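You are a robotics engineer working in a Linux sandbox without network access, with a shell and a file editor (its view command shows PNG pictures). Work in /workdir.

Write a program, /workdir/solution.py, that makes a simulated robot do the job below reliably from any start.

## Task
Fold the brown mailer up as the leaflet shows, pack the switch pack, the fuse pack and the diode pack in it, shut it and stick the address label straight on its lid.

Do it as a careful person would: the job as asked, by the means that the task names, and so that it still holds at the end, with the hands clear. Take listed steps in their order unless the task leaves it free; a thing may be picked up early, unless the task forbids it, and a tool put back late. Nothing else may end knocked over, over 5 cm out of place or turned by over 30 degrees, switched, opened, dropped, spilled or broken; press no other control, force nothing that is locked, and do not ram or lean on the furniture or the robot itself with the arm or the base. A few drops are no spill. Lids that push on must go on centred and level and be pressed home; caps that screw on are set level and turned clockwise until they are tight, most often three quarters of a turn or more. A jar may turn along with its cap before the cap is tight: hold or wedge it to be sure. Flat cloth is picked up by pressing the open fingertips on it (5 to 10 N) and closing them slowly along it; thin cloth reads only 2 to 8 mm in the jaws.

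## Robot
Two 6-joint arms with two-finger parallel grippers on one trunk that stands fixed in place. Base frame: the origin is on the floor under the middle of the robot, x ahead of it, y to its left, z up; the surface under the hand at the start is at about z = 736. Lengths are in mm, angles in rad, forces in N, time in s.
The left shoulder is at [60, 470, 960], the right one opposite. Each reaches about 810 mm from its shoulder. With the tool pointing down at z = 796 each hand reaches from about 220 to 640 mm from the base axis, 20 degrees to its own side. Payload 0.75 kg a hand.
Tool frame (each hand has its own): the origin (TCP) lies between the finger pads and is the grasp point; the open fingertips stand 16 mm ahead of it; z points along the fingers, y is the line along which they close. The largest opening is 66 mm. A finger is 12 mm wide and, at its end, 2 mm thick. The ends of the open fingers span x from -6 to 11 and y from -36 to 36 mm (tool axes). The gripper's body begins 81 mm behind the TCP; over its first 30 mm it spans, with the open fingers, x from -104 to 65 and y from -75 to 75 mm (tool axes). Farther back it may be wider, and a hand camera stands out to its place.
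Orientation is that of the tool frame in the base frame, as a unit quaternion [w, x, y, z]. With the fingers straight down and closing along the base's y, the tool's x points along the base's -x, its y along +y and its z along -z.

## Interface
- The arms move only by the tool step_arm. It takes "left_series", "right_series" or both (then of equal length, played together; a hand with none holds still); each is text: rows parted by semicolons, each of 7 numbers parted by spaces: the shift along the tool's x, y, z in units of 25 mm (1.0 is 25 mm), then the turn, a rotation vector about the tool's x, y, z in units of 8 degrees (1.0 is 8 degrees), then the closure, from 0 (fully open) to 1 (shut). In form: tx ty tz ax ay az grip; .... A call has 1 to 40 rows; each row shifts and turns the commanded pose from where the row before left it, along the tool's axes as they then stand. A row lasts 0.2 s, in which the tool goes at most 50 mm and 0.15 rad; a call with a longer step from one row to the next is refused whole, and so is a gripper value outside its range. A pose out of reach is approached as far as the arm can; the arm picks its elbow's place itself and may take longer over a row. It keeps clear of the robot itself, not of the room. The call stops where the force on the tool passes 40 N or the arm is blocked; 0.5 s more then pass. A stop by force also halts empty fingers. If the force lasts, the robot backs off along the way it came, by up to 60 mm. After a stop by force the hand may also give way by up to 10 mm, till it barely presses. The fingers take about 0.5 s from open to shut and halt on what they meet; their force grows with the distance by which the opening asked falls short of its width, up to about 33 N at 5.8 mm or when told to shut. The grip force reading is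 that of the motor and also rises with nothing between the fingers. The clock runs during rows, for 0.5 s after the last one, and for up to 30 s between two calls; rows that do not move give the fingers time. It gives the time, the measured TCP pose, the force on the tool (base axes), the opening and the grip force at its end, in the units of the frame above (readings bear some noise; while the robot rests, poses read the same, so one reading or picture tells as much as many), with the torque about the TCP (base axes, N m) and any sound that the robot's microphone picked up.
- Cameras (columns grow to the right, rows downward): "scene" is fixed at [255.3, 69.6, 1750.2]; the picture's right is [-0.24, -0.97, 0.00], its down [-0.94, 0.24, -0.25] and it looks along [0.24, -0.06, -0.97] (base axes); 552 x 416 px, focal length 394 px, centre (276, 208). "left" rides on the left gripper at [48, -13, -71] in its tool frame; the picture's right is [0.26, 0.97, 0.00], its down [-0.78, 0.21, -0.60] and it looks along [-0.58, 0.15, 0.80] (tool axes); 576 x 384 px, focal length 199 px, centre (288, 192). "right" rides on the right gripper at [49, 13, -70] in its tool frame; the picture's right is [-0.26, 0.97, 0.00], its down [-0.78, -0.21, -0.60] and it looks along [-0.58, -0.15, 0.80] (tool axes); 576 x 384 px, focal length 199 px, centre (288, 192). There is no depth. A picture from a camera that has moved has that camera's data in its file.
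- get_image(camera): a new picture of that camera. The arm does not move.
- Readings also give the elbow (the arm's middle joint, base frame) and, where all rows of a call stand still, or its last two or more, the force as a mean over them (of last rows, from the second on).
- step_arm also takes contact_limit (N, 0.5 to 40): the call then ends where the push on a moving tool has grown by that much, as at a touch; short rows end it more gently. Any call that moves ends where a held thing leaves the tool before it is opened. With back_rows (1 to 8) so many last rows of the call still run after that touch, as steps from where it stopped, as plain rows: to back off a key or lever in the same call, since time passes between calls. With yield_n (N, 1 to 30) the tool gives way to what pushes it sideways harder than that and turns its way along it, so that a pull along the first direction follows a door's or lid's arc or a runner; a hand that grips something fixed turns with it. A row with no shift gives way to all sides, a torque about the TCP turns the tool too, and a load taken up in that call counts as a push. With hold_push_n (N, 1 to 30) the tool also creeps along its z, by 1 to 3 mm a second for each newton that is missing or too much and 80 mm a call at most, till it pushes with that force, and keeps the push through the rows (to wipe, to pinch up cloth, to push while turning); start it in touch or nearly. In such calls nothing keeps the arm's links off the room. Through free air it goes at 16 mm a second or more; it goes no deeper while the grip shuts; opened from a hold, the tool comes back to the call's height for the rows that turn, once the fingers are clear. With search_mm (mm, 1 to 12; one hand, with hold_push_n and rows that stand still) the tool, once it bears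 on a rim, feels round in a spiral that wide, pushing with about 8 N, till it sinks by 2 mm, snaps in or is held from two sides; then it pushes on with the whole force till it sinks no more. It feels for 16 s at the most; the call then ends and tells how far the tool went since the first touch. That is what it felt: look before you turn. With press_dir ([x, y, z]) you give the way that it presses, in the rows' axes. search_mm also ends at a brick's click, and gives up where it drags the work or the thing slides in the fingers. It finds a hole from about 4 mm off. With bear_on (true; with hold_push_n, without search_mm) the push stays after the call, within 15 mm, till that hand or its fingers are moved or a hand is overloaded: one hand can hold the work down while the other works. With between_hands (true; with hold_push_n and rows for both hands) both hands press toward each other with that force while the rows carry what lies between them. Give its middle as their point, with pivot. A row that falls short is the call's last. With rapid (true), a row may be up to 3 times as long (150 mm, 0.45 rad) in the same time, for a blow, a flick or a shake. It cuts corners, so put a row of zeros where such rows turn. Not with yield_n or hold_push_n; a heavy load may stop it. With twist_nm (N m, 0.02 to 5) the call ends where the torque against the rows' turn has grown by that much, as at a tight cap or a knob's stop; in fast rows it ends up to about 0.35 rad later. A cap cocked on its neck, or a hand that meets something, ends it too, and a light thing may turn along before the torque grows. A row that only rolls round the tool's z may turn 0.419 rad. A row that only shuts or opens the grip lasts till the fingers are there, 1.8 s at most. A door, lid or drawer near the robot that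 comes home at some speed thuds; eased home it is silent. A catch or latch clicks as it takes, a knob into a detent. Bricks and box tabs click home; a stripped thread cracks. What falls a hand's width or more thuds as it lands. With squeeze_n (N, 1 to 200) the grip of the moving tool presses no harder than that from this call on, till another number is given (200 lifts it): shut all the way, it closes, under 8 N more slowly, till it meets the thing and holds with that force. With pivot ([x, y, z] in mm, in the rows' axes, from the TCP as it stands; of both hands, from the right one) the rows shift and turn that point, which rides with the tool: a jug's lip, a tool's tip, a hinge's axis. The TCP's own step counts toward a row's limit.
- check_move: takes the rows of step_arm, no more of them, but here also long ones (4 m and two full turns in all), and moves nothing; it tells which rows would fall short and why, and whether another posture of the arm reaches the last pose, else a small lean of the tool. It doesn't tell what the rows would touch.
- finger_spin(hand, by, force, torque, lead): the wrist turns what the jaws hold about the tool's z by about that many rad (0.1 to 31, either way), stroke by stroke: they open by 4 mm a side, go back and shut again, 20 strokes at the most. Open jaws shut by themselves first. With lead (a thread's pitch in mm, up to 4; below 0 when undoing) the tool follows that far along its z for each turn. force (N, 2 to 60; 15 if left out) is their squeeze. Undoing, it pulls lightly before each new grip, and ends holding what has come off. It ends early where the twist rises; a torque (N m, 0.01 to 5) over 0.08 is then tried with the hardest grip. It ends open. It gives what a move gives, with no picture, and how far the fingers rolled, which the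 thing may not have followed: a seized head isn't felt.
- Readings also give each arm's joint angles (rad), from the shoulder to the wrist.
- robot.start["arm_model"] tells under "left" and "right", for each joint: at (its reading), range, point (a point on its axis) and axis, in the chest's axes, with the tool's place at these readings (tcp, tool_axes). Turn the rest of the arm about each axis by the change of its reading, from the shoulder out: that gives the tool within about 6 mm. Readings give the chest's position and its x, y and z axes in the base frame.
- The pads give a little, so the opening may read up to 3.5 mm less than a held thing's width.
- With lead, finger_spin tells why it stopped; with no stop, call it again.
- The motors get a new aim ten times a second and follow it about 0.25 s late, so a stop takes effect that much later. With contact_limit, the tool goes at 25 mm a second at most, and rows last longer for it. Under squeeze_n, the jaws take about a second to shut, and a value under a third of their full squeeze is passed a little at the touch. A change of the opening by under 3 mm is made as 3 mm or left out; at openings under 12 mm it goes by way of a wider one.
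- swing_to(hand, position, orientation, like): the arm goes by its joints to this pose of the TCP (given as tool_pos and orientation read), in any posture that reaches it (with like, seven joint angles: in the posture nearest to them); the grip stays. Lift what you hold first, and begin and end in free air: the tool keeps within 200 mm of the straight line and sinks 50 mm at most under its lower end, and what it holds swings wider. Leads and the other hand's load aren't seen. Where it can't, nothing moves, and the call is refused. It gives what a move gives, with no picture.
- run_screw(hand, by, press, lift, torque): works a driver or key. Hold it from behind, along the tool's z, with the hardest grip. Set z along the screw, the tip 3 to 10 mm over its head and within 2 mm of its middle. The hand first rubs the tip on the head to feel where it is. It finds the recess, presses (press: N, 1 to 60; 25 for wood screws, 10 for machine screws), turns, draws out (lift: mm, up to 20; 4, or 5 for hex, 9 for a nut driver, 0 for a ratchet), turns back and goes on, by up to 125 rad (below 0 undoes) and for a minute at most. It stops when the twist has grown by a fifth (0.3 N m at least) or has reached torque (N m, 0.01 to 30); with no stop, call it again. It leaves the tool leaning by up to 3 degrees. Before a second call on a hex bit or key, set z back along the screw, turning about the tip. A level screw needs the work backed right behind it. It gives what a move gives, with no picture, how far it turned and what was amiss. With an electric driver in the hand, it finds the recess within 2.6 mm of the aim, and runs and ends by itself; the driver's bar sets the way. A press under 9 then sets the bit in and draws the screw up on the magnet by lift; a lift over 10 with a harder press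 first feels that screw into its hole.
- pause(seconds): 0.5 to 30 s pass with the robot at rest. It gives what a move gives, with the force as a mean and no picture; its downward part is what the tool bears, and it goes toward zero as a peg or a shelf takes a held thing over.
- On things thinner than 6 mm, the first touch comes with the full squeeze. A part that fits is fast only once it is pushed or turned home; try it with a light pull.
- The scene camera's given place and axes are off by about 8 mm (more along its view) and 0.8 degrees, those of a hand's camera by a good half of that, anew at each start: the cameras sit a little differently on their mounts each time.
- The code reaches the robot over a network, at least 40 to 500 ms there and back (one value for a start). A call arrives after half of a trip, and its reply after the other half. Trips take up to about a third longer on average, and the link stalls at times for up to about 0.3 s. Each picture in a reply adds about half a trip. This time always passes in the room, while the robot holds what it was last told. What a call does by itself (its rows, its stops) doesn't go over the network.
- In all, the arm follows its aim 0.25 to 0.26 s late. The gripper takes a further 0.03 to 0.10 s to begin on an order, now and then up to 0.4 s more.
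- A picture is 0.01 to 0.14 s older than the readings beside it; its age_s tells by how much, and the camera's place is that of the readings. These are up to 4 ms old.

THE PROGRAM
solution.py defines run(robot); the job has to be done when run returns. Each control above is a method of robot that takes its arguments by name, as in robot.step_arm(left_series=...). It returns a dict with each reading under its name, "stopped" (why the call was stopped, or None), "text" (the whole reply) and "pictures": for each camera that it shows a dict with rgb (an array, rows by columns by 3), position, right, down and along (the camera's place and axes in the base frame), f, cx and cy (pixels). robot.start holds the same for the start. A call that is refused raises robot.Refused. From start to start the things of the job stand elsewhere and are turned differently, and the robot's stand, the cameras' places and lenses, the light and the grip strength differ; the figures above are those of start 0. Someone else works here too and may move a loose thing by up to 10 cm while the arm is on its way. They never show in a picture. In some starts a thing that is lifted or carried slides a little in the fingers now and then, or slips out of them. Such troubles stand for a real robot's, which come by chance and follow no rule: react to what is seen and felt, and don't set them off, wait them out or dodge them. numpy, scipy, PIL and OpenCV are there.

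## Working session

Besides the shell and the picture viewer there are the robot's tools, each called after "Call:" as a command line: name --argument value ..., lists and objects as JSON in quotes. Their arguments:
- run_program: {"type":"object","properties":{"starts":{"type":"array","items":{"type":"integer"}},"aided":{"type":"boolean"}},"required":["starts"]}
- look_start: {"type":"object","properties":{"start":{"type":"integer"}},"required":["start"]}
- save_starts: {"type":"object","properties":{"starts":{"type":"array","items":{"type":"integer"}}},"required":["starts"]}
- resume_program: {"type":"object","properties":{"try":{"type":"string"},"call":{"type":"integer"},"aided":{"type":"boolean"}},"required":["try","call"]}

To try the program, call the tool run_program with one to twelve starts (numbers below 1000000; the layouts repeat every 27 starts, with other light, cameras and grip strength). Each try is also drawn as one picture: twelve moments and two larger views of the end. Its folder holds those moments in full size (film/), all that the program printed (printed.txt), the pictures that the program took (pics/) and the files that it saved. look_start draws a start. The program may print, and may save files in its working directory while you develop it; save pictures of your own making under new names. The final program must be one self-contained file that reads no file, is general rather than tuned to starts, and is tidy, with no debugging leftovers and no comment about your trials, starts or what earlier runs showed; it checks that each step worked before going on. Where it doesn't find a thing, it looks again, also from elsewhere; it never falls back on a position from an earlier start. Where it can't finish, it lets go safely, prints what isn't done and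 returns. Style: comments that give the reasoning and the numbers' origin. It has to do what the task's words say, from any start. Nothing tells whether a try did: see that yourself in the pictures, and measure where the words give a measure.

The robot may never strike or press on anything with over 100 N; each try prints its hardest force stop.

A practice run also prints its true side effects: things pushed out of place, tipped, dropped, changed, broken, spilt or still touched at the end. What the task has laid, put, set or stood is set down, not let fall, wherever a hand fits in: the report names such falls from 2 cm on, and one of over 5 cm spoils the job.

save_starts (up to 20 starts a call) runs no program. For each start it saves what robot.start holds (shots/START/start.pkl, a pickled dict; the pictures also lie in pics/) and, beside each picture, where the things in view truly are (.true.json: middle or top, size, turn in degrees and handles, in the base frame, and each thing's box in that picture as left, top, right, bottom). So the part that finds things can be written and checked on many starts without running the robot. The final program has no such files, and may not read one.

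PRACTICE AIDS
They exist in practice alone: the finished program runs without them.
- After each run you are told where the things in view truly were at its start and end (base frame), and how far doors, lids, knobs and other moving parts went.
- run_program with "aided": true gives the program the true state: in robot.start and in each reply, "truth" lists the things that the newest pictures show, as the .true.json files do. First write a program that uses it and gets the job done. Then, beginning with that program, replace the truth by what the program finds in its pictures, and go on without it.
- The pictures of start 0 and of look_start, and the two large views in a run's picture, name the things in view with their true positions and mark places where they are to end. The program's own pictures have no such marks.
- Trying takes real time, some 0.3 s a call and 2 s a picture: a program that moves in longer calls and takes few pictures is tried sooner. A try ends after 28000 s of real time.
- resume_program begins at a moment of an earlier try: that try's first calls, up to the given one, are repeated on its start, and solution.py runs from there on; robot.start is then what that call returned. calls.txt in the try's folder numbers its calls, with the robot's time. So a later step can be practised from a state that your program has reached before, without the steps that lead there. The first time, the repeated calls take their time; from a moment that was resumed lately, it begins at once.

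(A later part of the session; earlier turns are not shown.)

View /workdir/runs/003_start7/film.png

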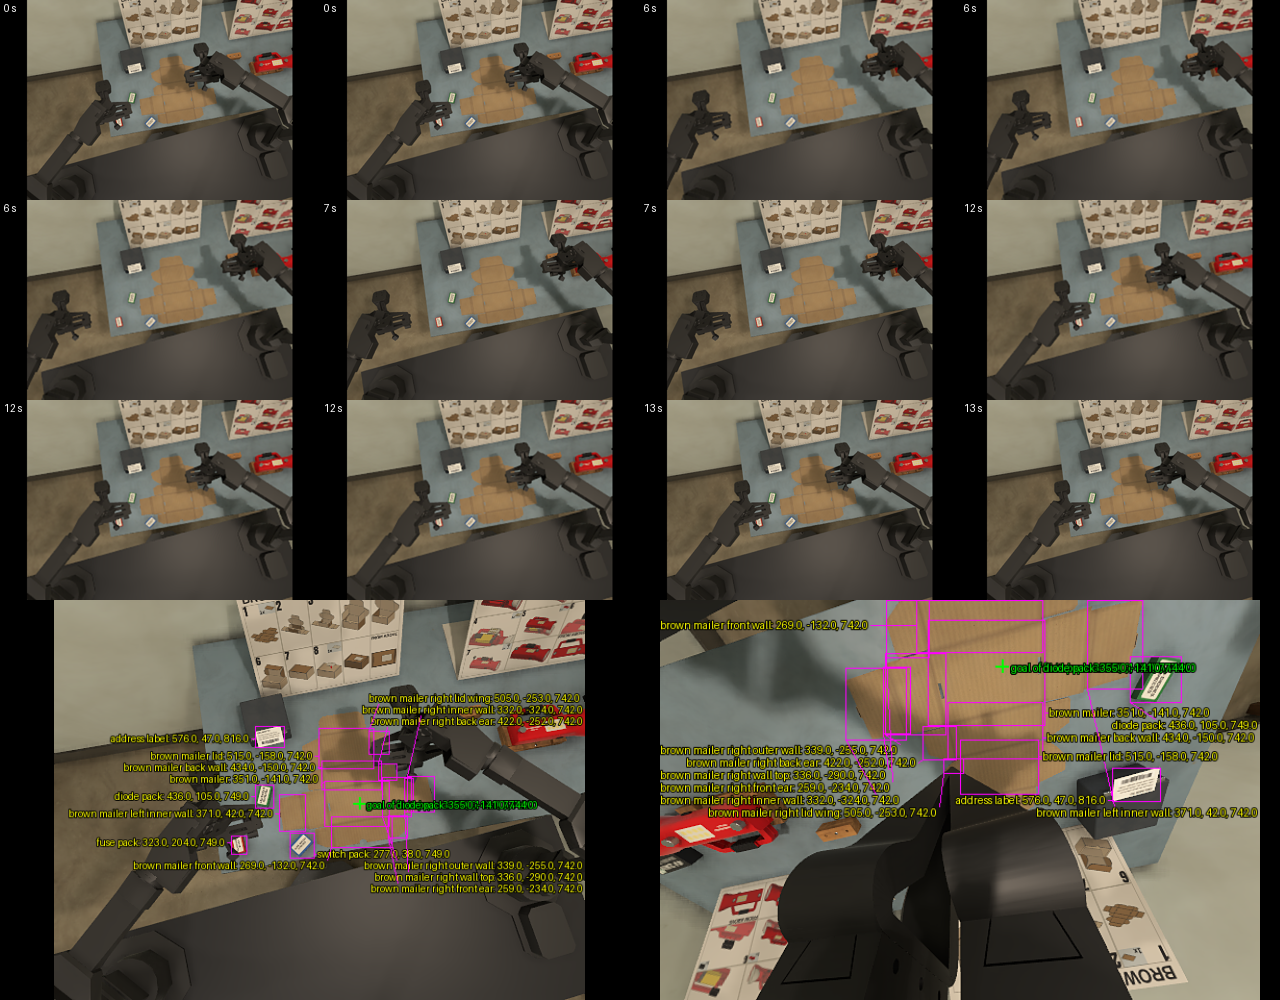

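```bash
cd /workdir
mkdir -p dev; cat > dev/base.py <<'E'
import numpy as np, pickle
from scipy.spatial.transform import Rotation as Rot
np.set_printoptions(suppress=True,linewidth=200,precision=1)
def q2R(q): return Rot.from_quat([q[1],q[2],q[3],q[0]]).as_matrix()
def rv(v): return Rot.from_rotvec(v).as_matrix()
def logR(R): return Rot.from_matrix(R).as_rotvec()
def unit(v): v=np.asarray(v,float); return v/np.linalg.norm(v)
def Rz(a): return rv([0,0,np.radians(a)])
def Rx(a): return rv([np.radians(a),0,0])
def Ry(a): return rv([0,np.radians(a),0])
DOWN=np.diag([-1.,1,-1])
def frame(z,x):
    z=unit(z); x=unit(np.asarray(x,float)-z*(z@x)); return np.c_[x,np.cross(z,x),z]
class Bot:
    def __init__(s,robot):
        s.r=robot; s.last=robot.start; s.log=[]; s.n=0
        s.cmd={h:s.pose(h) for h in('left','right')}
        s.grip={h:float(np.clip(1-s.last[h+'_gripper_width']/66,0,1)) for h in s.cmd}
    def pose(s,h): return np.array(s.last[h+'_tool_pos']),q2R(s.last[h+'_orientation'])
    def play(s,paths,**kw):
        n=max(len(p) for p in paths.values())
        for a in range(0,n,40):
            args={}
            for h,path in paths.items():
                rows=[]
                for i in range(a,min(n,a+40)):
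                    p,R,g=path[min(i,len(path)-1)]; p0,R0=s.cmd[h]
                    rows.append(' '.join('%.5f'%v for v in np.r_[R0.T@(p-p0)/25,np.degrees(logR(R0.T@R))/8,g]))
                    s.cmd[h]=(np.array(p,float),R); s.grip[h]=g
                args[h+'_series']=';'.join(rows)
            s.last=s.r.step_arm(**args,**kw); s.n+=1
            s.log.append(dict(n=s.n,cmd=dict(s.cmd),read={k:v for k,v in s.last.items()}))
            if s.last['stopped']: print('STOP',s.n,s.last['stopped']); return False
        return True
    def line(s,h,p=None,R=None,g=None,v=25,w=0.12,start=None,settle=0):
        p0,R0=start[:2] if start else s.cmd[h]
        p=p0 if p is None else np.asarray(p,float); R=R0 if R is None else R
        g=(start[2] if start else s.grip[h]) if g is None else g
        d=logR(R0.T@R); n=int(max(1,np.ceil(np.linalg.norm(p-p0)/v),np.ceil(np.linalg.norm(d)/w)))
        return [(p0+(p-p0)*i/n,R0@rv(d*i/n),g) for i in range(1,n+1)]+[(p,R,g)]*settle
    def go(s,h,p=None,R=None,g=None,v=25,w=0.12,settle=2,**kw): return s.play({h:s.line(h,p,R,g,v,w,settle=settle)},**kw)
    def look(s,c):
        r=s.r.get_image(camera=c); s.n+=1
        s.log.append(dict(n=s.n,cam=c,pic=r['pictures'][c],truth=r.get('truth'),cmd=dict(s.cmd),read={k:v for k,v in s.last.items() if k not in('pictures','truth')}))
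        s.truth={t['name']:t for t in r.get('truth') or []}
        return r['pictures'][c]
    def save(s): pickle.dump(s.log,open('log.pkl','wb'))
E
cat > solution.py <<'E'
import sys; sys.path.insert(0,'/workdir/dev')
from base import *
def run(robot):
    b=Bot(robot)
    try:
        b.go('left',[400,150,900],DOWN); b.look('left')
        b.go('left',[500,60,850],frame([1,-.3,-.8],[0,0,1])@Rz(180)); b.look('left')
        b.go('left',[330,250,1000],DOWN)
        for p in ([350,-140,850],[350,-270,800],[270,-140,800],[440,-150,800],[540,-160,800],[500,-250,790],[370,0,800]):
            b.go('right',p,DOWN,settle=5); b.look('right')
        b.go('right',[620,-200,1000],frame([1,0,-.9],[-1,0,0]),settle=5); b.look('right')
        b.go('right',[350,-60,900],DOWN,g=1,settle=5); b.look('right')
        b.go('left',[350,60,900],frame([0,-1,-.5],[-1,0,0]),settle=5); b.look('left'); b.look('scene')
        b.go('right',R=Rz(90)@DOWN,settle=5); b.look('left')
        b.go('right',g=0,settle=5); b.look('left')
    finally: b.save()
E
```

```text
(no output)
```

Call:
run_program --starts '[7]' --aided true

```text
start 7: the program ran to its end; ended at 62 s after 30 calls; force stops 0; side effects: none; picture: runs/004_start7/film.png
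truly, at the start (base frame, mm): brown mailer middle [351.0, -141.0, 742.0], turned -96.0 degrees; switch pack middle [277.0, 38.0, 749.0], turned -58.0 degrees; brown mailer inside top [355.0, -141.0, 744.0], turned -96.0 degrees; fuse pack middle [323.0, 204.0, 749.0], turned -1.0 degrees; diode pack middle [436.0, 105.0, 749.0], turned -26.0 degrees; address label middle [576.0, 47.0, 816.0], turned -91.0 degrees; brown mailer right outer wall middle [339.0, -255.0, 742.0], turned to -0.0 degrees (shut 90.0, open 0.0); brown mailer right back ear middle [422.0, -252.0, 742.0], turned to 0.0 degrees (shut 90.0, open 0.0); brown mailer right wall top middle [336.0, -290.0, 742.0], turned to -0.0 degrees (shut 90.0, open 0.0); brown mailer back wall middle [434.0, -150.0, 742.0], turned to -0.0 degrees (shut 90.0, open 0.0); brown mailer right front ear middle [259.0, -234.0, 742.0], turned to -0.0 degrees (shut 90.0, open 0.0); brown mailer front wall middle [269.0, -132.0, 742.0], turned to 0.0 degrees (shut 90.0, open 0.0); brown mailer right inner wall middle [332.0, -324.0, 742.0], turned to -0.0 degrees (shut 90.0, open 0.0); brown mailer left inner wall middle [371.0, 42.0, 742.0], turned to -0.0 degrees (shut 90.0, open 0.0); brown mailer right lid wing middle [505.0, -253.0, 742.0], turned to 0.0 degrees (shut 90.0, open 0.0); brown mailer lid middle [515.0, -158.0, 742.0], turned to -0.0 degrees (shut 90.0, open 0.0)
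truly, at the end (base frame, mm): brown mailer middle [351.0, -141.0, 742.0], turned -96.0 degrees; switch pack middle [277.0, 38.0, 749.0], turned -58.0 degrees; brown mailer inside top [355.0, -141.0, 744.0], turned -96.0 degrees; fuse pack middle [323.0, 204.0, 749.0], turned -1.0 degrees; diode pack middle [436.0, 105.0, 749.0], turned -26.0 degrees; address label middle [576.0, 47.0, 816.0], turned -91.0 degrees; brown mailer left inner wall middle [371.0, 42.0, 742.0], turned to -0.0 degrees (shut 90.0, open 0.0); brown mailer left outer wall middle [363.0, -27.0, 742.0], turned to -0.0 degrees (shut 90.0, open 0.0); brown mailer left wall top middle [367.0, 8.0, 742.0], turned to -0.0 degrees (shut 90.0, open 0.0); brown mailer left front ear middle [281.0, -31.0, 742.0], turned to -0.0 degrees (shut 90.0, open 0.0); brown mailer left back ear middle [443.0, -48.0, 742.0], turned to 0.0 degrees (shut 90.0, open 0.0); brown mailer front wall middle [269.0, -132.0, 742.0], turned to 0.0 degrees (shut 90.0, open 0.0); brown mailer back wall middle [434.0, -150.0, 742.0], turned to -0.0 degrees (shut 90.0, open 0.0); brown mailer left lid wing middle [525.0, -64.0, 742.0], turned to 0.0 degrees (shut 90.0, open 0.0); brown mailer lid middle [515.0, -158.0, 742.0], turned to -0.0 degrees (shut 90.0, open 0.0); brown mailer right outer wall middle [339.0, -255.0, 742.0], turned to -0.0 degrees (shut 90.0, open 0.0)
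truly, parts that move: brown mailer right outer wall turns from 90 (shut) to 0 (open) degrees: -0 at the start, -0 to -0 on the way, -0 at the end; brown mailer right back ear turns from 90 (shut) to 0 (open) degrees: 0 at the start, 0 to 0 on the way, 0 at the end; brown mailer right wall top turns from 90 (shut) to 0 (open) degrees: -0 at the start, -0 to -0 on the way, -0 at the end; brown mailer back wall turns from 90 (shut) to 0 (open) degrees: -0 at the start, -0 to -0 on the way, -0 at the end; brown mailer right front ear turns from 90 (shut) to 0 (open) degrees: -0 at the start, -0 to -0 on the way, -0 at the end; brown mailer front wall turns from 90 (shut) to 0 (open) degrees: 0 at the start, 0 to 0 on the way, 0 at the end; brown mailer right inner wall turns from 90 (shut) to 0 (open) degrees: -0 at the start, -0 to -0 on the way, -0 at the end; brown mailer left inner wall turns from 90 (shut) to 0 (open) degrees: -0 at the start, -0 to -0 on the way, -0 at the end
```

```bash
cd /workdir; cat > dev/sheet.py <<'E'
import sys,glob,os
from PIL import Image,ImageDraw
def sheet(files,out='/workdir/v/s.png',cols=3,scale=1.0):
    ims=[Image.open(f).convert('RGB') for f in files]
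    w=int(max(i.width for i in ims)*scale);h=int(max(i.height for i in ims)*scale)
    W=Image.new('RGB',(w*cols,h*((len(ims)+cols-1)//cols)))
    for k,(i,f) in enumerate(zip(ims,files)):
        i=i.resize((int(i.width*scale),int(i.height*scale)),Image.LANCZOS); ImageDraw.Draw(i).text((3,3),os.path.basename(f),fill=(255,255,0))
        W.paste(i,(w*(k%cols),h*(k//cols)))
    W.save(out)
if __name__=='__main__':
    sheet(sys.argv[3:],cols=int(sys.argv[1]),scale=float(sys.argv[2]))
E
python3 dev/sheet.py 3 1 $(ls runs/004_start7/pics/*.png | tail -n +4)
```

```text
(no output)
```

View /workdir/v/s.png

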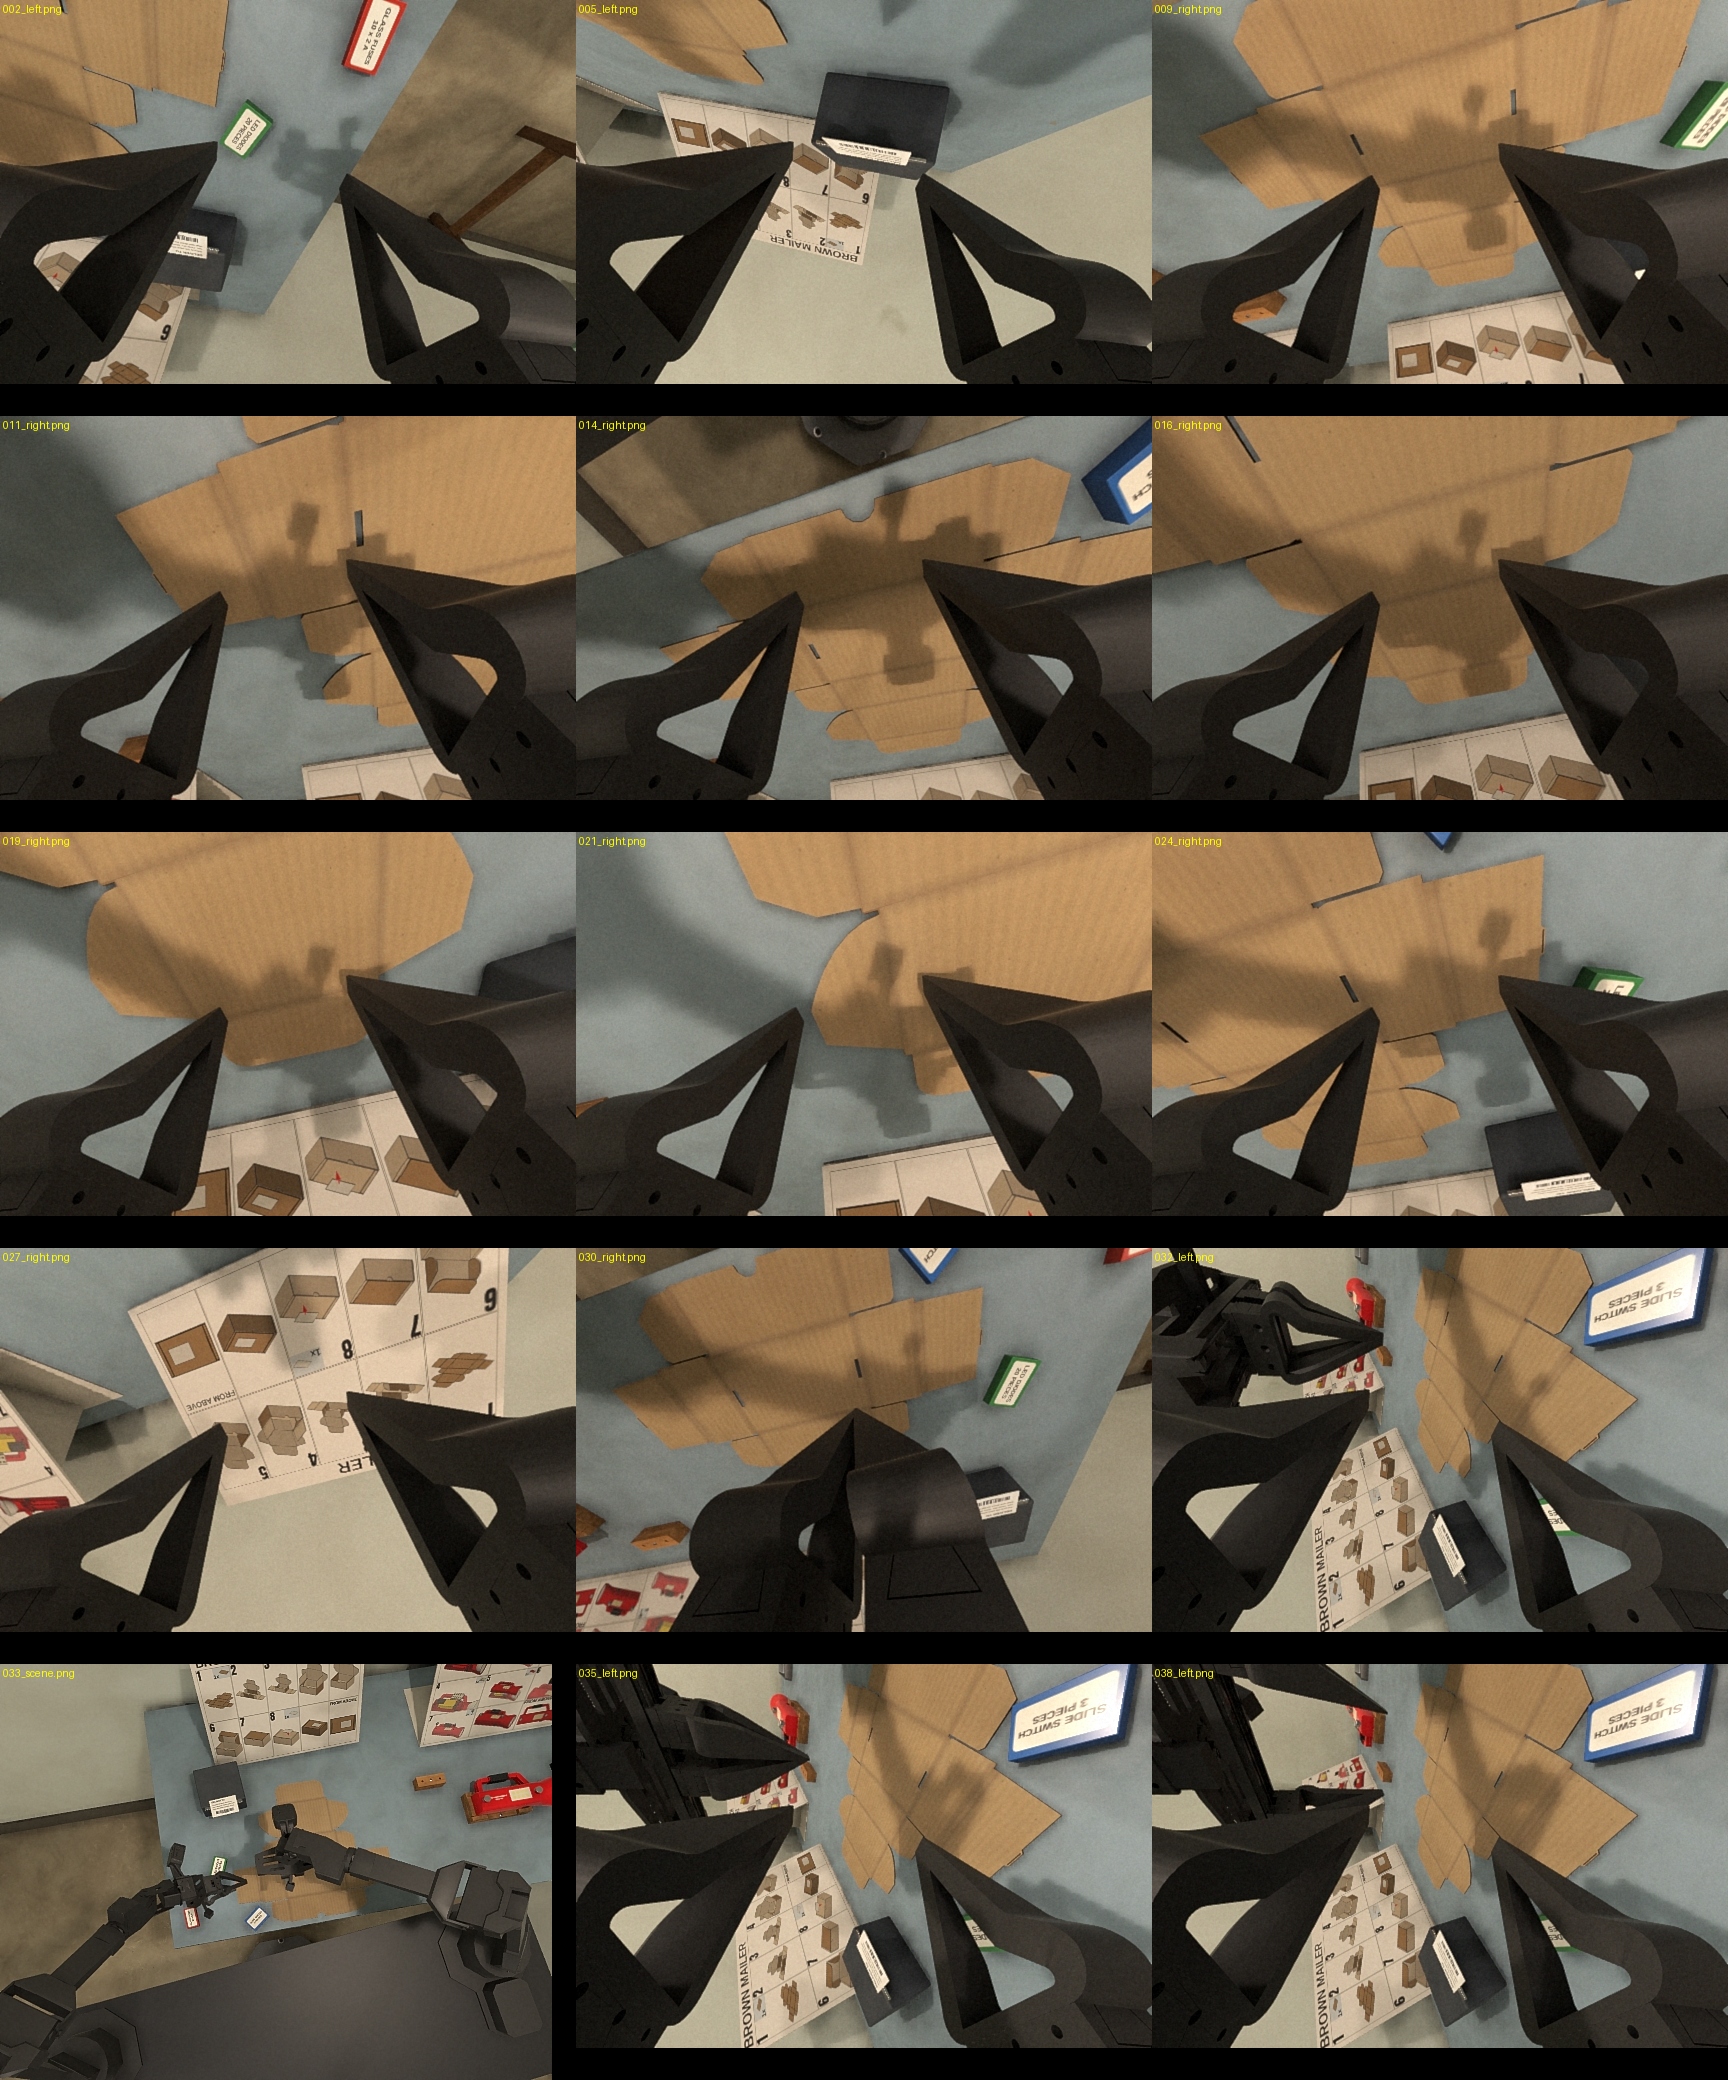

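```bash
cd /workdir; cat > dev/rect0.py <<'E'
import sys; sys.path.insert(0,'/workdir/dev')
from base import *
import cv2
from scipy.optimize import least_squares
from scipy.ndimage import map_coordinates,gaussian_filter
L=[e for e in pickle.load(open('/workdir/runs/004_start7/log.pkl','rb')) if 'cam' in e]
half=np.array([(0,-103),(7,-106),(10,-113.5),(80,-113.5),(80,-110),(103,-110),(125,-97),(125,-60),(118,-54),(83,-54),(83,-52),(146.4,-52),(146.4,-49),(212,-49),(212,49),(146.4,49),(146.4,52),(83,52),(83,54),(118,54),(125,60),(125,97),(103,110),(80,110),(80,114),(72,117),(100,135),(118,160),(122,190),(72,210),(55,213),(55,255),(42,270),(0,270)],float)
try: half=np.load('/workdir/dev/half.npy')
except: pass
poly=np.r_[half,(half*[-1,1])[::-1][1:-1]]
def proj(pic,T,X):
    R,p=T; c=(X-p)@R; return np.c_[pic['cx']+pic['f']*c[:,0]/c[:,2],pic['cy']+pic['f']*c[:,1]/c[:,2]]-.5,c[:,2]
Rm=Rz(-96); pm=np.array([351,-141,743.8])
def cam0(pic): return Rm.T@np.c_[pic['right'],pic['down'],pic['along']],Rm.T@(pic['position']-pm)
def samples(poly):
    P=[];N=[]
    for a,b in zip(poly,np.roll(poly,-1,0)):
        l=np.linalg.norm(b-a); 
        if l<6: continue
        for t in np.arange(2,l-1.9,3): 
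            q=a+(b-a)*t/l
            if abs(abs(q[1])-53)<4 and 80<abs(q[0])<124: continue
            P.append(q); N.append([(b-a)[1]/l,-(b-a)[0]/l])
    return np.c_[P,np.zeros(len(P))],np.c_[N,np.zeros(len(P))]
def fit(pic,T):
    im=pic['rgb'].astype(float); g=im.mean(2)
    ch=gaussian_filter((im[...,0]-im[...,2])/(im[...,0]+im[...,2]+10),.7)
    dark=cv2.dilate(cv2.morphologyEx((g<48).astype(np.uint8),cv2.MORPH_OPEN,np.ones((4,4))),np.ones((7,7)))
    P,N=samples(poly)
    for rng in (25,25,18,12,8,5,4,3):
        u,z=proj(pic,T,P); t=proj(pic,T,P+np.cross([0,0,1],N)*.1)[0]-u; n=np.c_[t[:,1],-t[:,0]]; n/=np.linalg.norm(n,axis=1)[:,None]
        n*=np.sign(((proj(pic,T,P+N*.1)[0]-u)*n).sum(1))[:,None]
        s=np.arange(-rng,rng+.01,.25); Q=u[:,None]+n[:,None]*s[None,:,None]
        f=lambda I,Q:map_coordinates(I,[Q[...,1],Q[...,0]],order=1,mode='constant',cval=np.nan)
        d=f(ch,Q-n[:,None]*1.2)-f(ch,Q+n[:,None]*1.2); d[~(f(dark.astype(float),Q)<.1)]=0; d=np.nan_to_num(d)
        k=d.argmax(1); ok=(d.max(1)>.12)&(z>20); tg=u+n*s[k][:,None]
        def res(x): return (((proj(pic,(T[0]@rv(x[:3]),T[1]+x[3:]),P[ok])[0]-tg[ok])*n[ok]).sum(1))
        r=least_squares(res,np.zeros(6),loss='cauchy',f_scale=max(.5,rng/6)); T=(T[0]@rv(r.x[:3]),T[1]+r.x[3:])
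    return T,ok.sum(),np.median(abs(r.fun)),dark
S=3.5; gx,gy=np.meshgrid(np.arange(-230,230,1/S),np.arange(285,-130,-1/S)); G=np.c_[gx.ravel(),gy.ravel(),0*gx.ravel()]
acc=np.zeros(gx.shape+(3,));wa=np.zeros(gx.shape)+1e-30
for e in L:
    pic=e['pic']
    if e['cam']!='right' or e['n']==21: continue
    T0=cam0(pic); T,n,r,dark=fit(pic,T0)
    print(e['n'],n,round(r,2),Rm@(T[1]-T0[1]),np.degrees(Rm@logR(T[0]@T0[0].T)))
    u,z=proj(pic,T,G); u=u.reshape(gx.shape+(2,)).astype(np.float32); z=z.reshape(gx.shape)
    w=cv2.remap((1-cv2.dilate(dark,np.ones((15,15)))).astype(np.float32),u,None,cv2.INTER_NEAREST)*(z>10)/np.maximum(z,10)**10
    acc+=cv2.remap(pic['rgb'],u,None,cv2.INTER_CUBIC)*w[...,None]; wa+=w
im=(acc/wa[...,None]).astype(np.uint8)
cv2.imwrite('/workdir/v/rect_raw.png',im[...,::-1])
for q in poly: cv2.circle(im,(int((q[0]+230)*S),int((285-q[1])*S)),2,(255,0,0),-1)
cv2.imwrite('/workdir/v/rect.png',im[...,::-1])
E
python3 dev/rect0.py
```

```text
7 264 0.84 [-0.9  5.7  5.8] [ 2.1  2.1 -5.2]
9 163 0.95 [-4.7  5.   9.6] [ 3.4  0.9 -4.5]
11 287 0.48 [-0.3  5.   5. ] [ 1.6  1.9 -6. ]
13 127 0.43 [-3.1  1.3  5. ] [ 2.9  1.3 -4.8]
15 115 0.75 [ 3.8 10.3  0.7] [ 0.8  1.7 -5.7]
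17 96 0.69 [ 0.9 11.5 12. ] [ 1.4  2.3 -2.8]
19 204 0.61 [-2.5 -4.6 11.9] [ 3.5  2.7 -4.1]
23 287 0.5 [-2.4 -3.5  8.3] [ 3.1  2.6 -4.4]
```

View /workdir/v/rect.png

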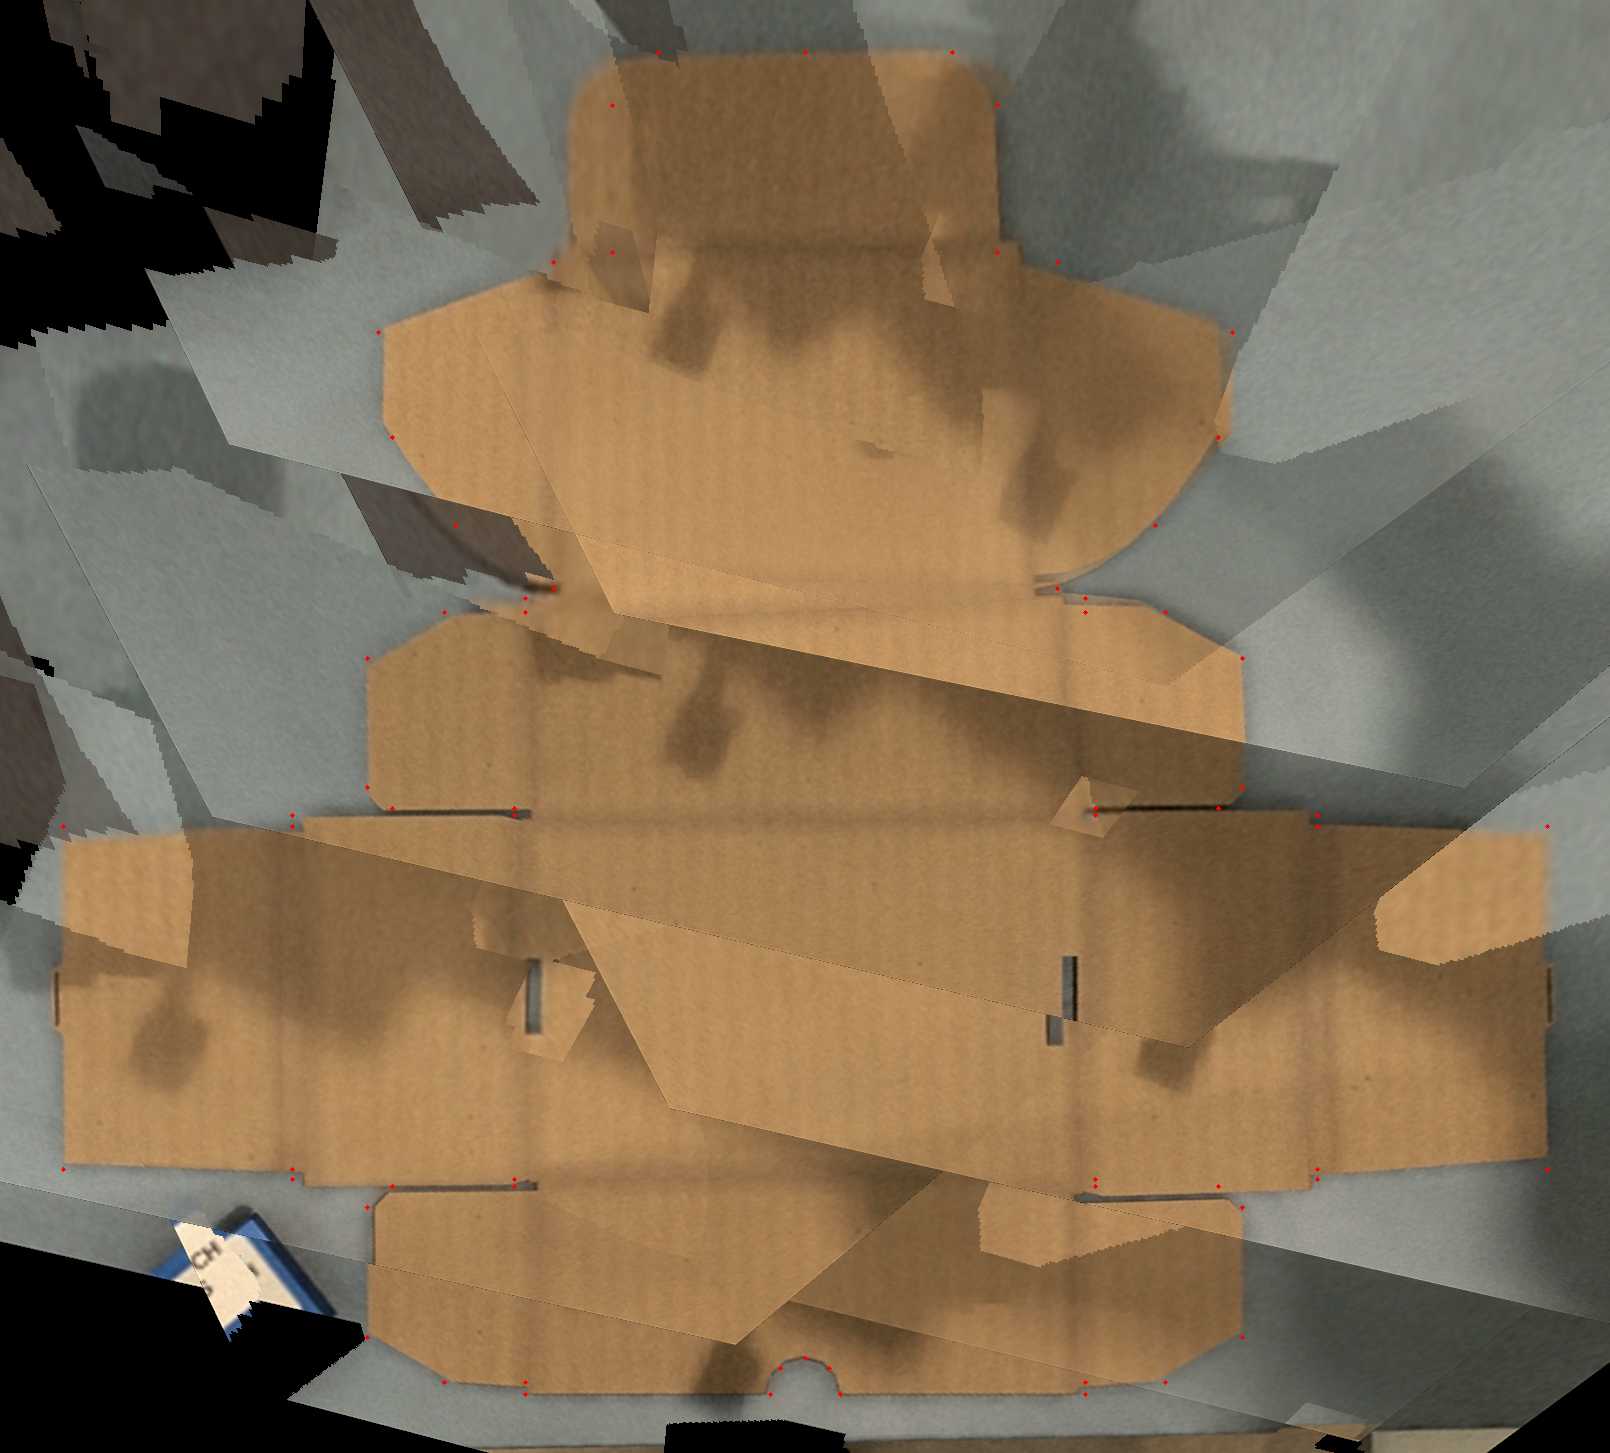

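```bash
cd /workdir; cat > dev/rect1.py <<'E'
import sys; sys.path.insert(0,'/workdir/dev'); sys.path.insert(0,'/workdir')
src=open('/workdir/dev/rect0.py').read()
exec(src[:src.index('S=3.5')])
from tru import truth
half=np.array([(0,-103.5),(7.5,-106.5),(10.5,-114),(80,-114),(80,-112),(104,-111),(126,-99),(126,-59),(122,-55.5),(83,-55.5),(83,-53),(146,-53),(146,-50),(153,-50),(215,-47),(215,47),(153,50),(146,50),(146,53),(83,53),(83,55.5),(122,55.5),(126,59),(126,99),(104,111),(80,112),(80,114),(72,117),(84,121),(96,130),(110,145),(122,165),(122,192),(72,208),(72,214),(66,214),(65,255),(60,265),(50,270),(0,270)],float)
full=lambda h:np.r_[h,(h*[-1,1])[::-1][1:-1]]
V=[]
for e in L:
    if e['cam']=='right' and e['n'] not in(21,): V.append([e['pic'],cam0(e['pic']),None,e['n']])
for s in range(27):
    st=pickle.load(open(f'/workdir/shots/{s}/start.pkl','rb')); m=truth(s)['brown mailer']; Rm=Rz(m['yaw']); pm=np.array(m['centre'])+[0,0,1.5]
    for c in ('scene','right'): V.append([st['pictures'][c],cam0(st['pictures'][c]),c,s])
for v in V: v.append(v[1])
def meas(pic,T,poly,rng=5):
    im=pic['rgb'].astype(float); g=im.mean(2)
    ch=gaussian_filter((im[...,0]-im[...,2])/(im[...,0]+im[...,2]+10),.7)
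    dark=cv2.dilate(cv2.morphologyEx((g<48).astype(np.uint8),cv2.MORPH_OPEN,np.ones((4,4))),np.ones((7,7)))
    P,N=samples(poly)
    u,z=proj(pic,T,P); t=proj(pic,T,P+np.cross([0,0,1],N)*.1)[0]-u; n=np.c_[t[:,1],-t[:,0]]; n/=np.linalg.norm(n,axis=1)[:,None]
    sc=((proj(pic,T,P+N*.1)[0]-u)*n).sum(1)*10; n*=np.sign(sc)[:,None]; sc=abs(sc)
    s=np.arange(-rng,rng+.01,.1); Q=u[:,None]+n[:,None]*s[None,:,None]
    f=lambda I,Q:map_coordinates(I,[Q[...,1],Q[...,0]],order=1,mode='constant',cval=np.nan)
    d=f(ch,Q-n[:,None]*1.2)-f(ch,Q+n[:,None]*1.2); d[~(f(dark.astype(float),Q)<.1)]=0; d=np.nan_to_num(d)
    k=d.argmax(1); ok=(d.max(1)>.12)&(z>20)
    return P[ok,:2]+N[ok,:2]*(s[k]/sc)[ok,None],sc[ok],ok
for it in range(7):
    poly=full(half)
    E=[]
    for i,(a,b) in enumerate(zip(poly,np.roll(poly,-1,0))):
        l=np.linalg.norm(b-a)
        if l<6: continue
        for t in np.arange(2,l-1.9,3):
            q=a+(b-a)*t/l
            if not(abs(abs(q[1])-53)<4 and 80<abs(q[0])<124): E.append(i)
    E=np.array(E); X=[];W=[];I=[];sc=[]
    for v in V:
        if it<5 and v[2] and v[3]>6: continue
        v[4],n,r,_=fit(v[0],v[4])
        if it==6 and not v[2]: print(v[3],n,round(r,2))
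        if r<.8 and n>80:
            x,w,ok=meas(v[0],v[4],poly,7 if it<3 else 3); X+=[x];W+=[w];I+=[E[ok]]
            if v[2]=='scene': sc.append(np.linalg.norm(v[1][1])/np.linalg.norm(v[4][1]))
    X=np.concatenate(X);W=np.concatenate(W);I=np.concatenate(I)
    def res(x):
        h=half+x.reshape(-1,2); h[[0,-1],0]=0; p=full(h); a=p[I]; d=np.roll(p,-1,0)[I]-a; d/=np.linalg.norm(d,axis=1)[:,None]
        return np.r_[W*((X-a)[:,0]*d[:,1]-(X-a)[:,1]*d[:,0]),x*.3]
    r=least_squares(res,np.zeros(half.size),loss='soft_l1',f_scale=.5); half=half+r.x.reshape(-1,2); half[[0,-1],0]=0
    print(it,len(X),np.median(abs(r.fun)),'scale',np.mean(sc),np.std(sc),len(sc))
print(half.round(1).tolist()); np.save('/workdir/dev/half.npy',half)
E
time python3 dev/rect1.py; python3 dev/rect0.py
```

```text
0 6997 0.2807896014894257 scale 0.9915812997723891 0.006403684723458675 7
1 6906 0.2249473796904491 scale 0.9928758610900461 0.0055007936329643445 7
2 7015 0.1960150054329948 scale 0.9933529938650238 0.005300447720102455 7
3 7000 0.17956993674288524 scale 0.9932780995752353 0.0052506015716591425 7
4 6997 0.17230996334745025 scale 0.9930663224772693 0.005160602626445252 7
5 21639 0.15058594811044518 scale 0.9987463131380169 0.005750610636516369 27
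7 301 0.25
9 178 0.25
11 328 0.24
13 164 0.25
15 143 0.24
17 104 0.23
19 241 0.26
23 290 0.25
6 21601 0.14782889223858753 scale 0.9984739889579097 0.005818861018213522 27
[[0.0, -103.3], [7.0, -106.0], [12.0, -114.2], [80.0, -114.2], [80.0, -112.5], [102.9, -110.6], [127.7, -96.2], [127.4, -55.9], [124.8, -56.1], [83.3, -51.8], [83.0, -52.2], [146.0, -52.9], [146.1, -50.3], [149.8, -48.8], [215.0, -45.7], [214.8, 46.2], [149.7, 49.3], [146.2, 50.7], [146.0, 53.4], [83.0, 52.8], [83.3, 51.2], [123.9, 57.0], [127.3, 56.6], [127.5, 96.9], [101.9, 111.7], [80.0, 112.5], [80.3, 114.2], [72.4, 116.9], [88.1, 121.3], [98.0, 127.1], [112.3, 140.6], [125.9, 159.4], [125.9, 188.9], [69.9, 209.2], [73.2, 212.1], [67.6, 217.1], [67.2, 253.1], [60.9, 265.1], [49.7, 271.1], [0.0, 271.0]]
7 302 0.24 [-1.2  2.9  8.6] [ 2.5  2.3 -5.2]
9 179 0.25 [-2.2  4.7  6.2] [ 1.9  0.9 -6. ]
11 328 0.24 [-0.6  3.6  8.5] [ 1.9  2.2 -5.9]
13 164 0.23 [-1.6  2.6  7.8] [ 2.7  1.8 -5.3]
15 144 0.24 [-0.6  3.   7.4] [ 2.8  1.9 -4.6]
17 106 0.23 [-1.1  2.5  7.2] [ 2.9  1.3 -5.4]
19 241 0.26 [-0.4  0.8 11.4] [ 2.7  2.9 -4.6]
23 290 0.25 [-1.6  1.1  9.8] [ 2.6  2.7 -4.4]
real	0m40.081s
user	0m54.985s
sys	0m0.747s
```

View /workdir/v/rect.png

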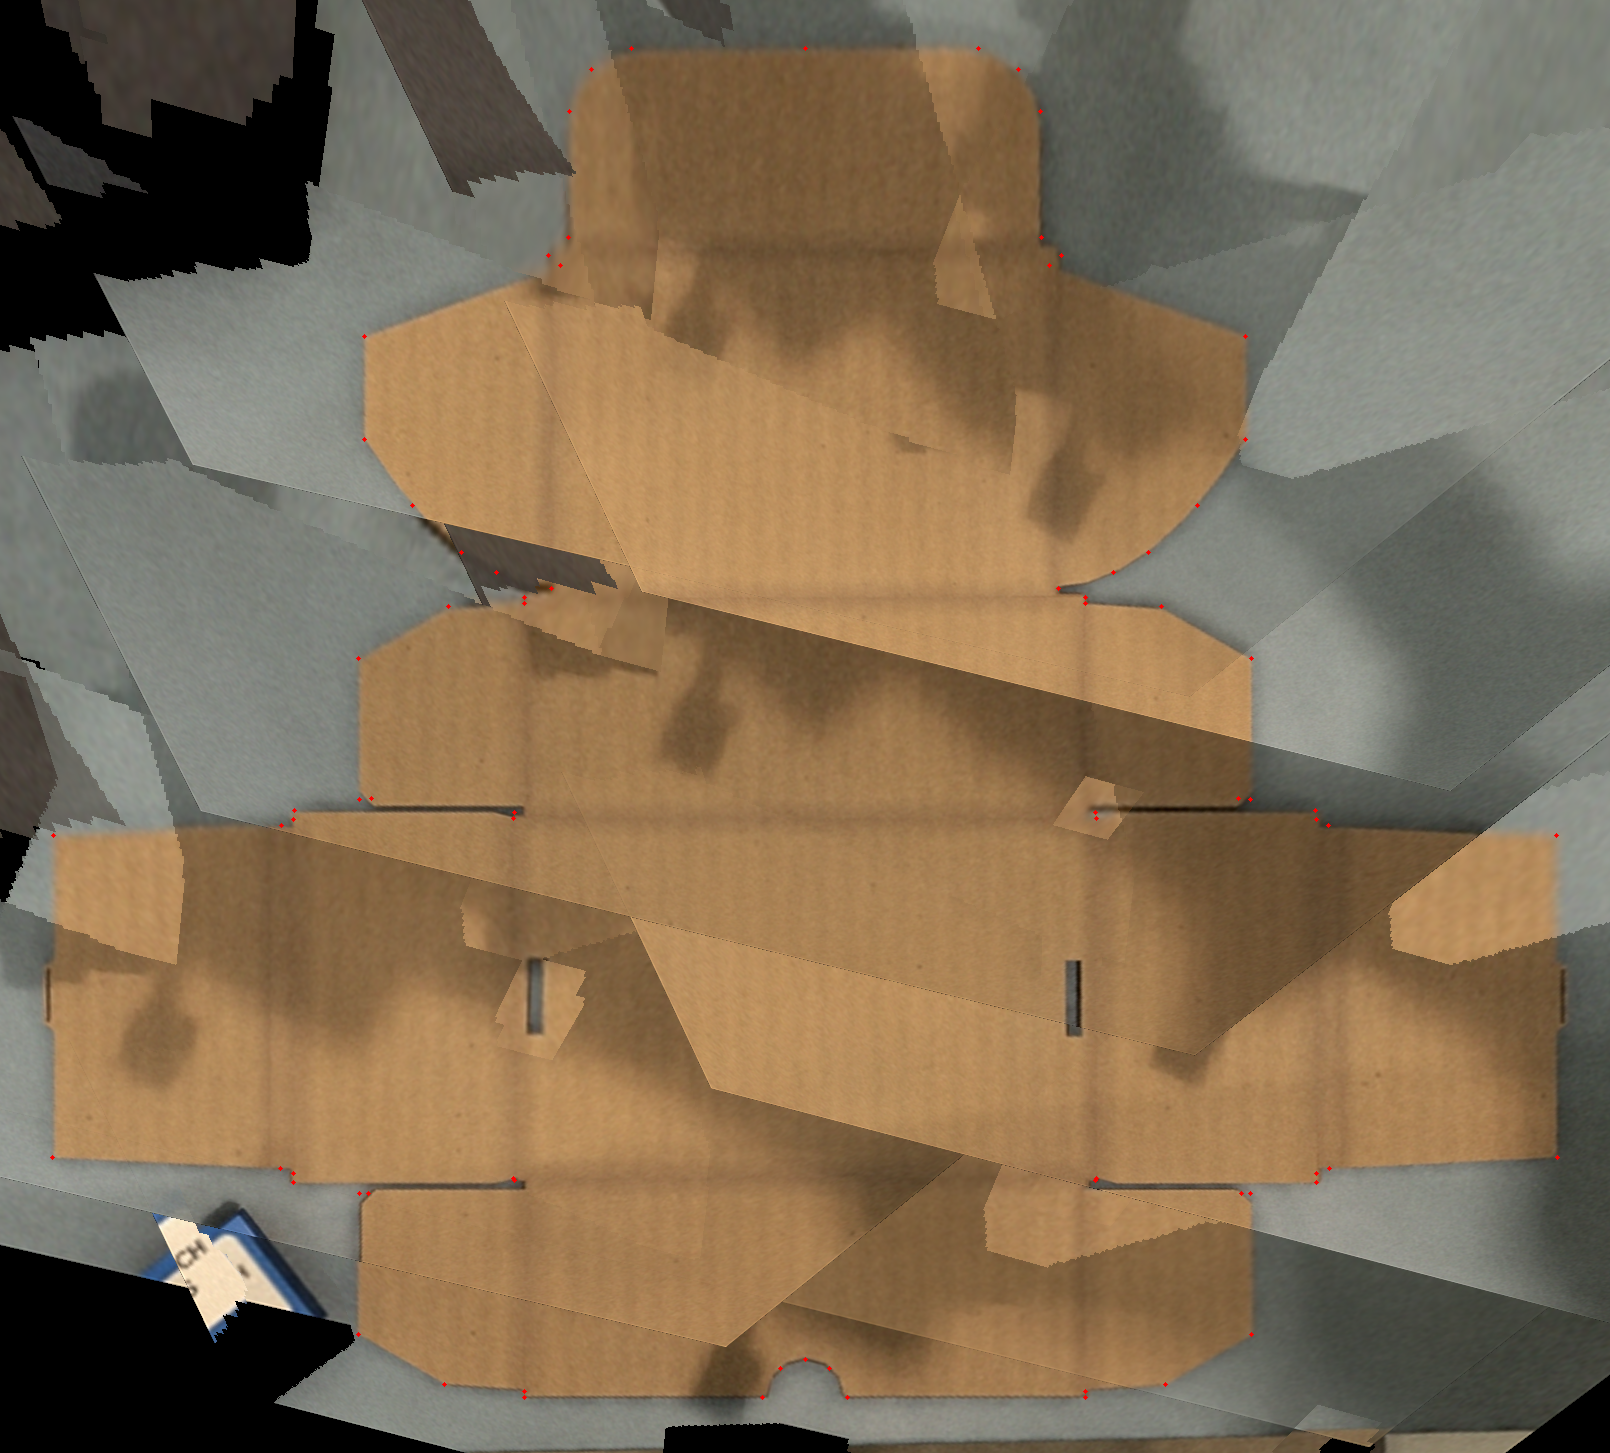

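```bash
cd /workdir
cat >> dev/base.py <<'E'
L1,L2,L3=305.85,300.0,199.7
SH={'left':np.array([60,470,960.]),'right':np.array([60,-470,960.])}
def rz(a): c,s=np.cos(a),np.sin(a); return np.array([[c,-s,0],[s,c,0],[0,0,1]])
def ry(a): c,s=np.cos(a),np.sin(a); return np.array([[c,0,s],[0,1,0],[-s,0,c]])
def fk(h,q,full=False):
    R0=rz(q[0]); R1=R0@ry(q[1]); e=SH[h]+L1*R1[:,2]; R2=R1@ry(q[2]); w=e+L2*R2[:,2]
    R3=R2@rz(q[3]); R4=R3@ry(q[4]); R=R4@rz(q[5]); p=w+L3*R[:,2]
    if full: return p,R,[SH[h],SH[h],e,w,w,w],[R0[:,2],R0[:,1],R0[:,1],R2[:,2],R3[:,1],R[:,2]]
    return p,R
def ik(h,p,R):
    w=p-L3*R[:,2]-SH[h]; d=np.linalg.norm(w); c=(d*d-L1*L1-L2*L2)/(2*L1*L2)
    if abs(c)>1: return None
    a1=np.arctan2(w[1],w[0]); a3=np.arccos(c); a2=np.arctan2(np.hypot(*w[:2]),w[2])-np.arctan2(L2*np.sin(a3),L1+L2*c)
    M=(rz(a1)@ry(a2+a3)).T@R
    return np.array([a1,a2,a3,np.arctan2(M[1,2],M[0,2]),np.arccos(np.clip(M[2,2],-1,1)),np.arctan2(M[2,1],-M[2,0])])
def jline(b,h,q1,g=None,settle=2):
    q0=ik(h,*b.cmd[h]); g=b.grip[h] if g is None else g
    for n in range(1,200):
        P=[fk(h,q0+(q1-q0)*i/n) for i in range(n+1)]
        if all(np.linalg.norm(a[0]-c[0])<35 and np.linalg.norm(logR(a[1].T@c[1]))<.14 for a,c in zip(P,P[1:])): break
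    return [(p,R,g) for p,R in P[1:]+P[-1:]*settle]
E
cat > solution.py <<'E'
import sys; sys.path.insert(0,'/workdir/dev')
from base import *
def run(robot):
    b=Bot(robot); rng=np.random.default_rng(1)
    c=np.array([t for t in robot.start['truth'] if t['name']=='brown mailer'][0]['centre'])
    try:
        for h,o,sg in(('right','left',1),('left','right',-1)):
            b.play({o:jline(b,o,ik(o,np.array([330,sg*470,1030.]),DOWN))}); b.look('scene')
            k=0
            while k<45:
                p=np.r_[rng.uniform(280,480),rng.uniform(-330,-20) if h=='right' else rng.uniform(-180,120),rng.uniform(830,920)]
                a=rng.uniform(0,6.28); R=rv(np.array([np.cos(a),np.sin(a),0])*rng.uniform(0,.9))@Rz(rng.uniform(0,360))@DOWN
                q=ik(h,p,R)
                if q is None or q[2]<.4 or not .35<q[4]<2.0 or abs(q[3])>1.6 or abs(q[5])>2.8 or (p-200*R[:,2])[0]<220: continue
                cam=p+R@[48,0,-71]; al=R@[-.58,-sg*.15,.8]
                if unit(c+[30,0,0]-cam)@unit(al+R@[.78,0,.6]*.3)<.85: continue
                b.play({h:jline(b,h,q,g=0 if k%5 else .5,settle=5)}); b.look(h); k+=1
            b.play({h:jline(b,h,ik(h,np.array([330,-sg*200,1000.]),DOWN))})
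    finally: b.save()
E
```

```text
(no output)
```

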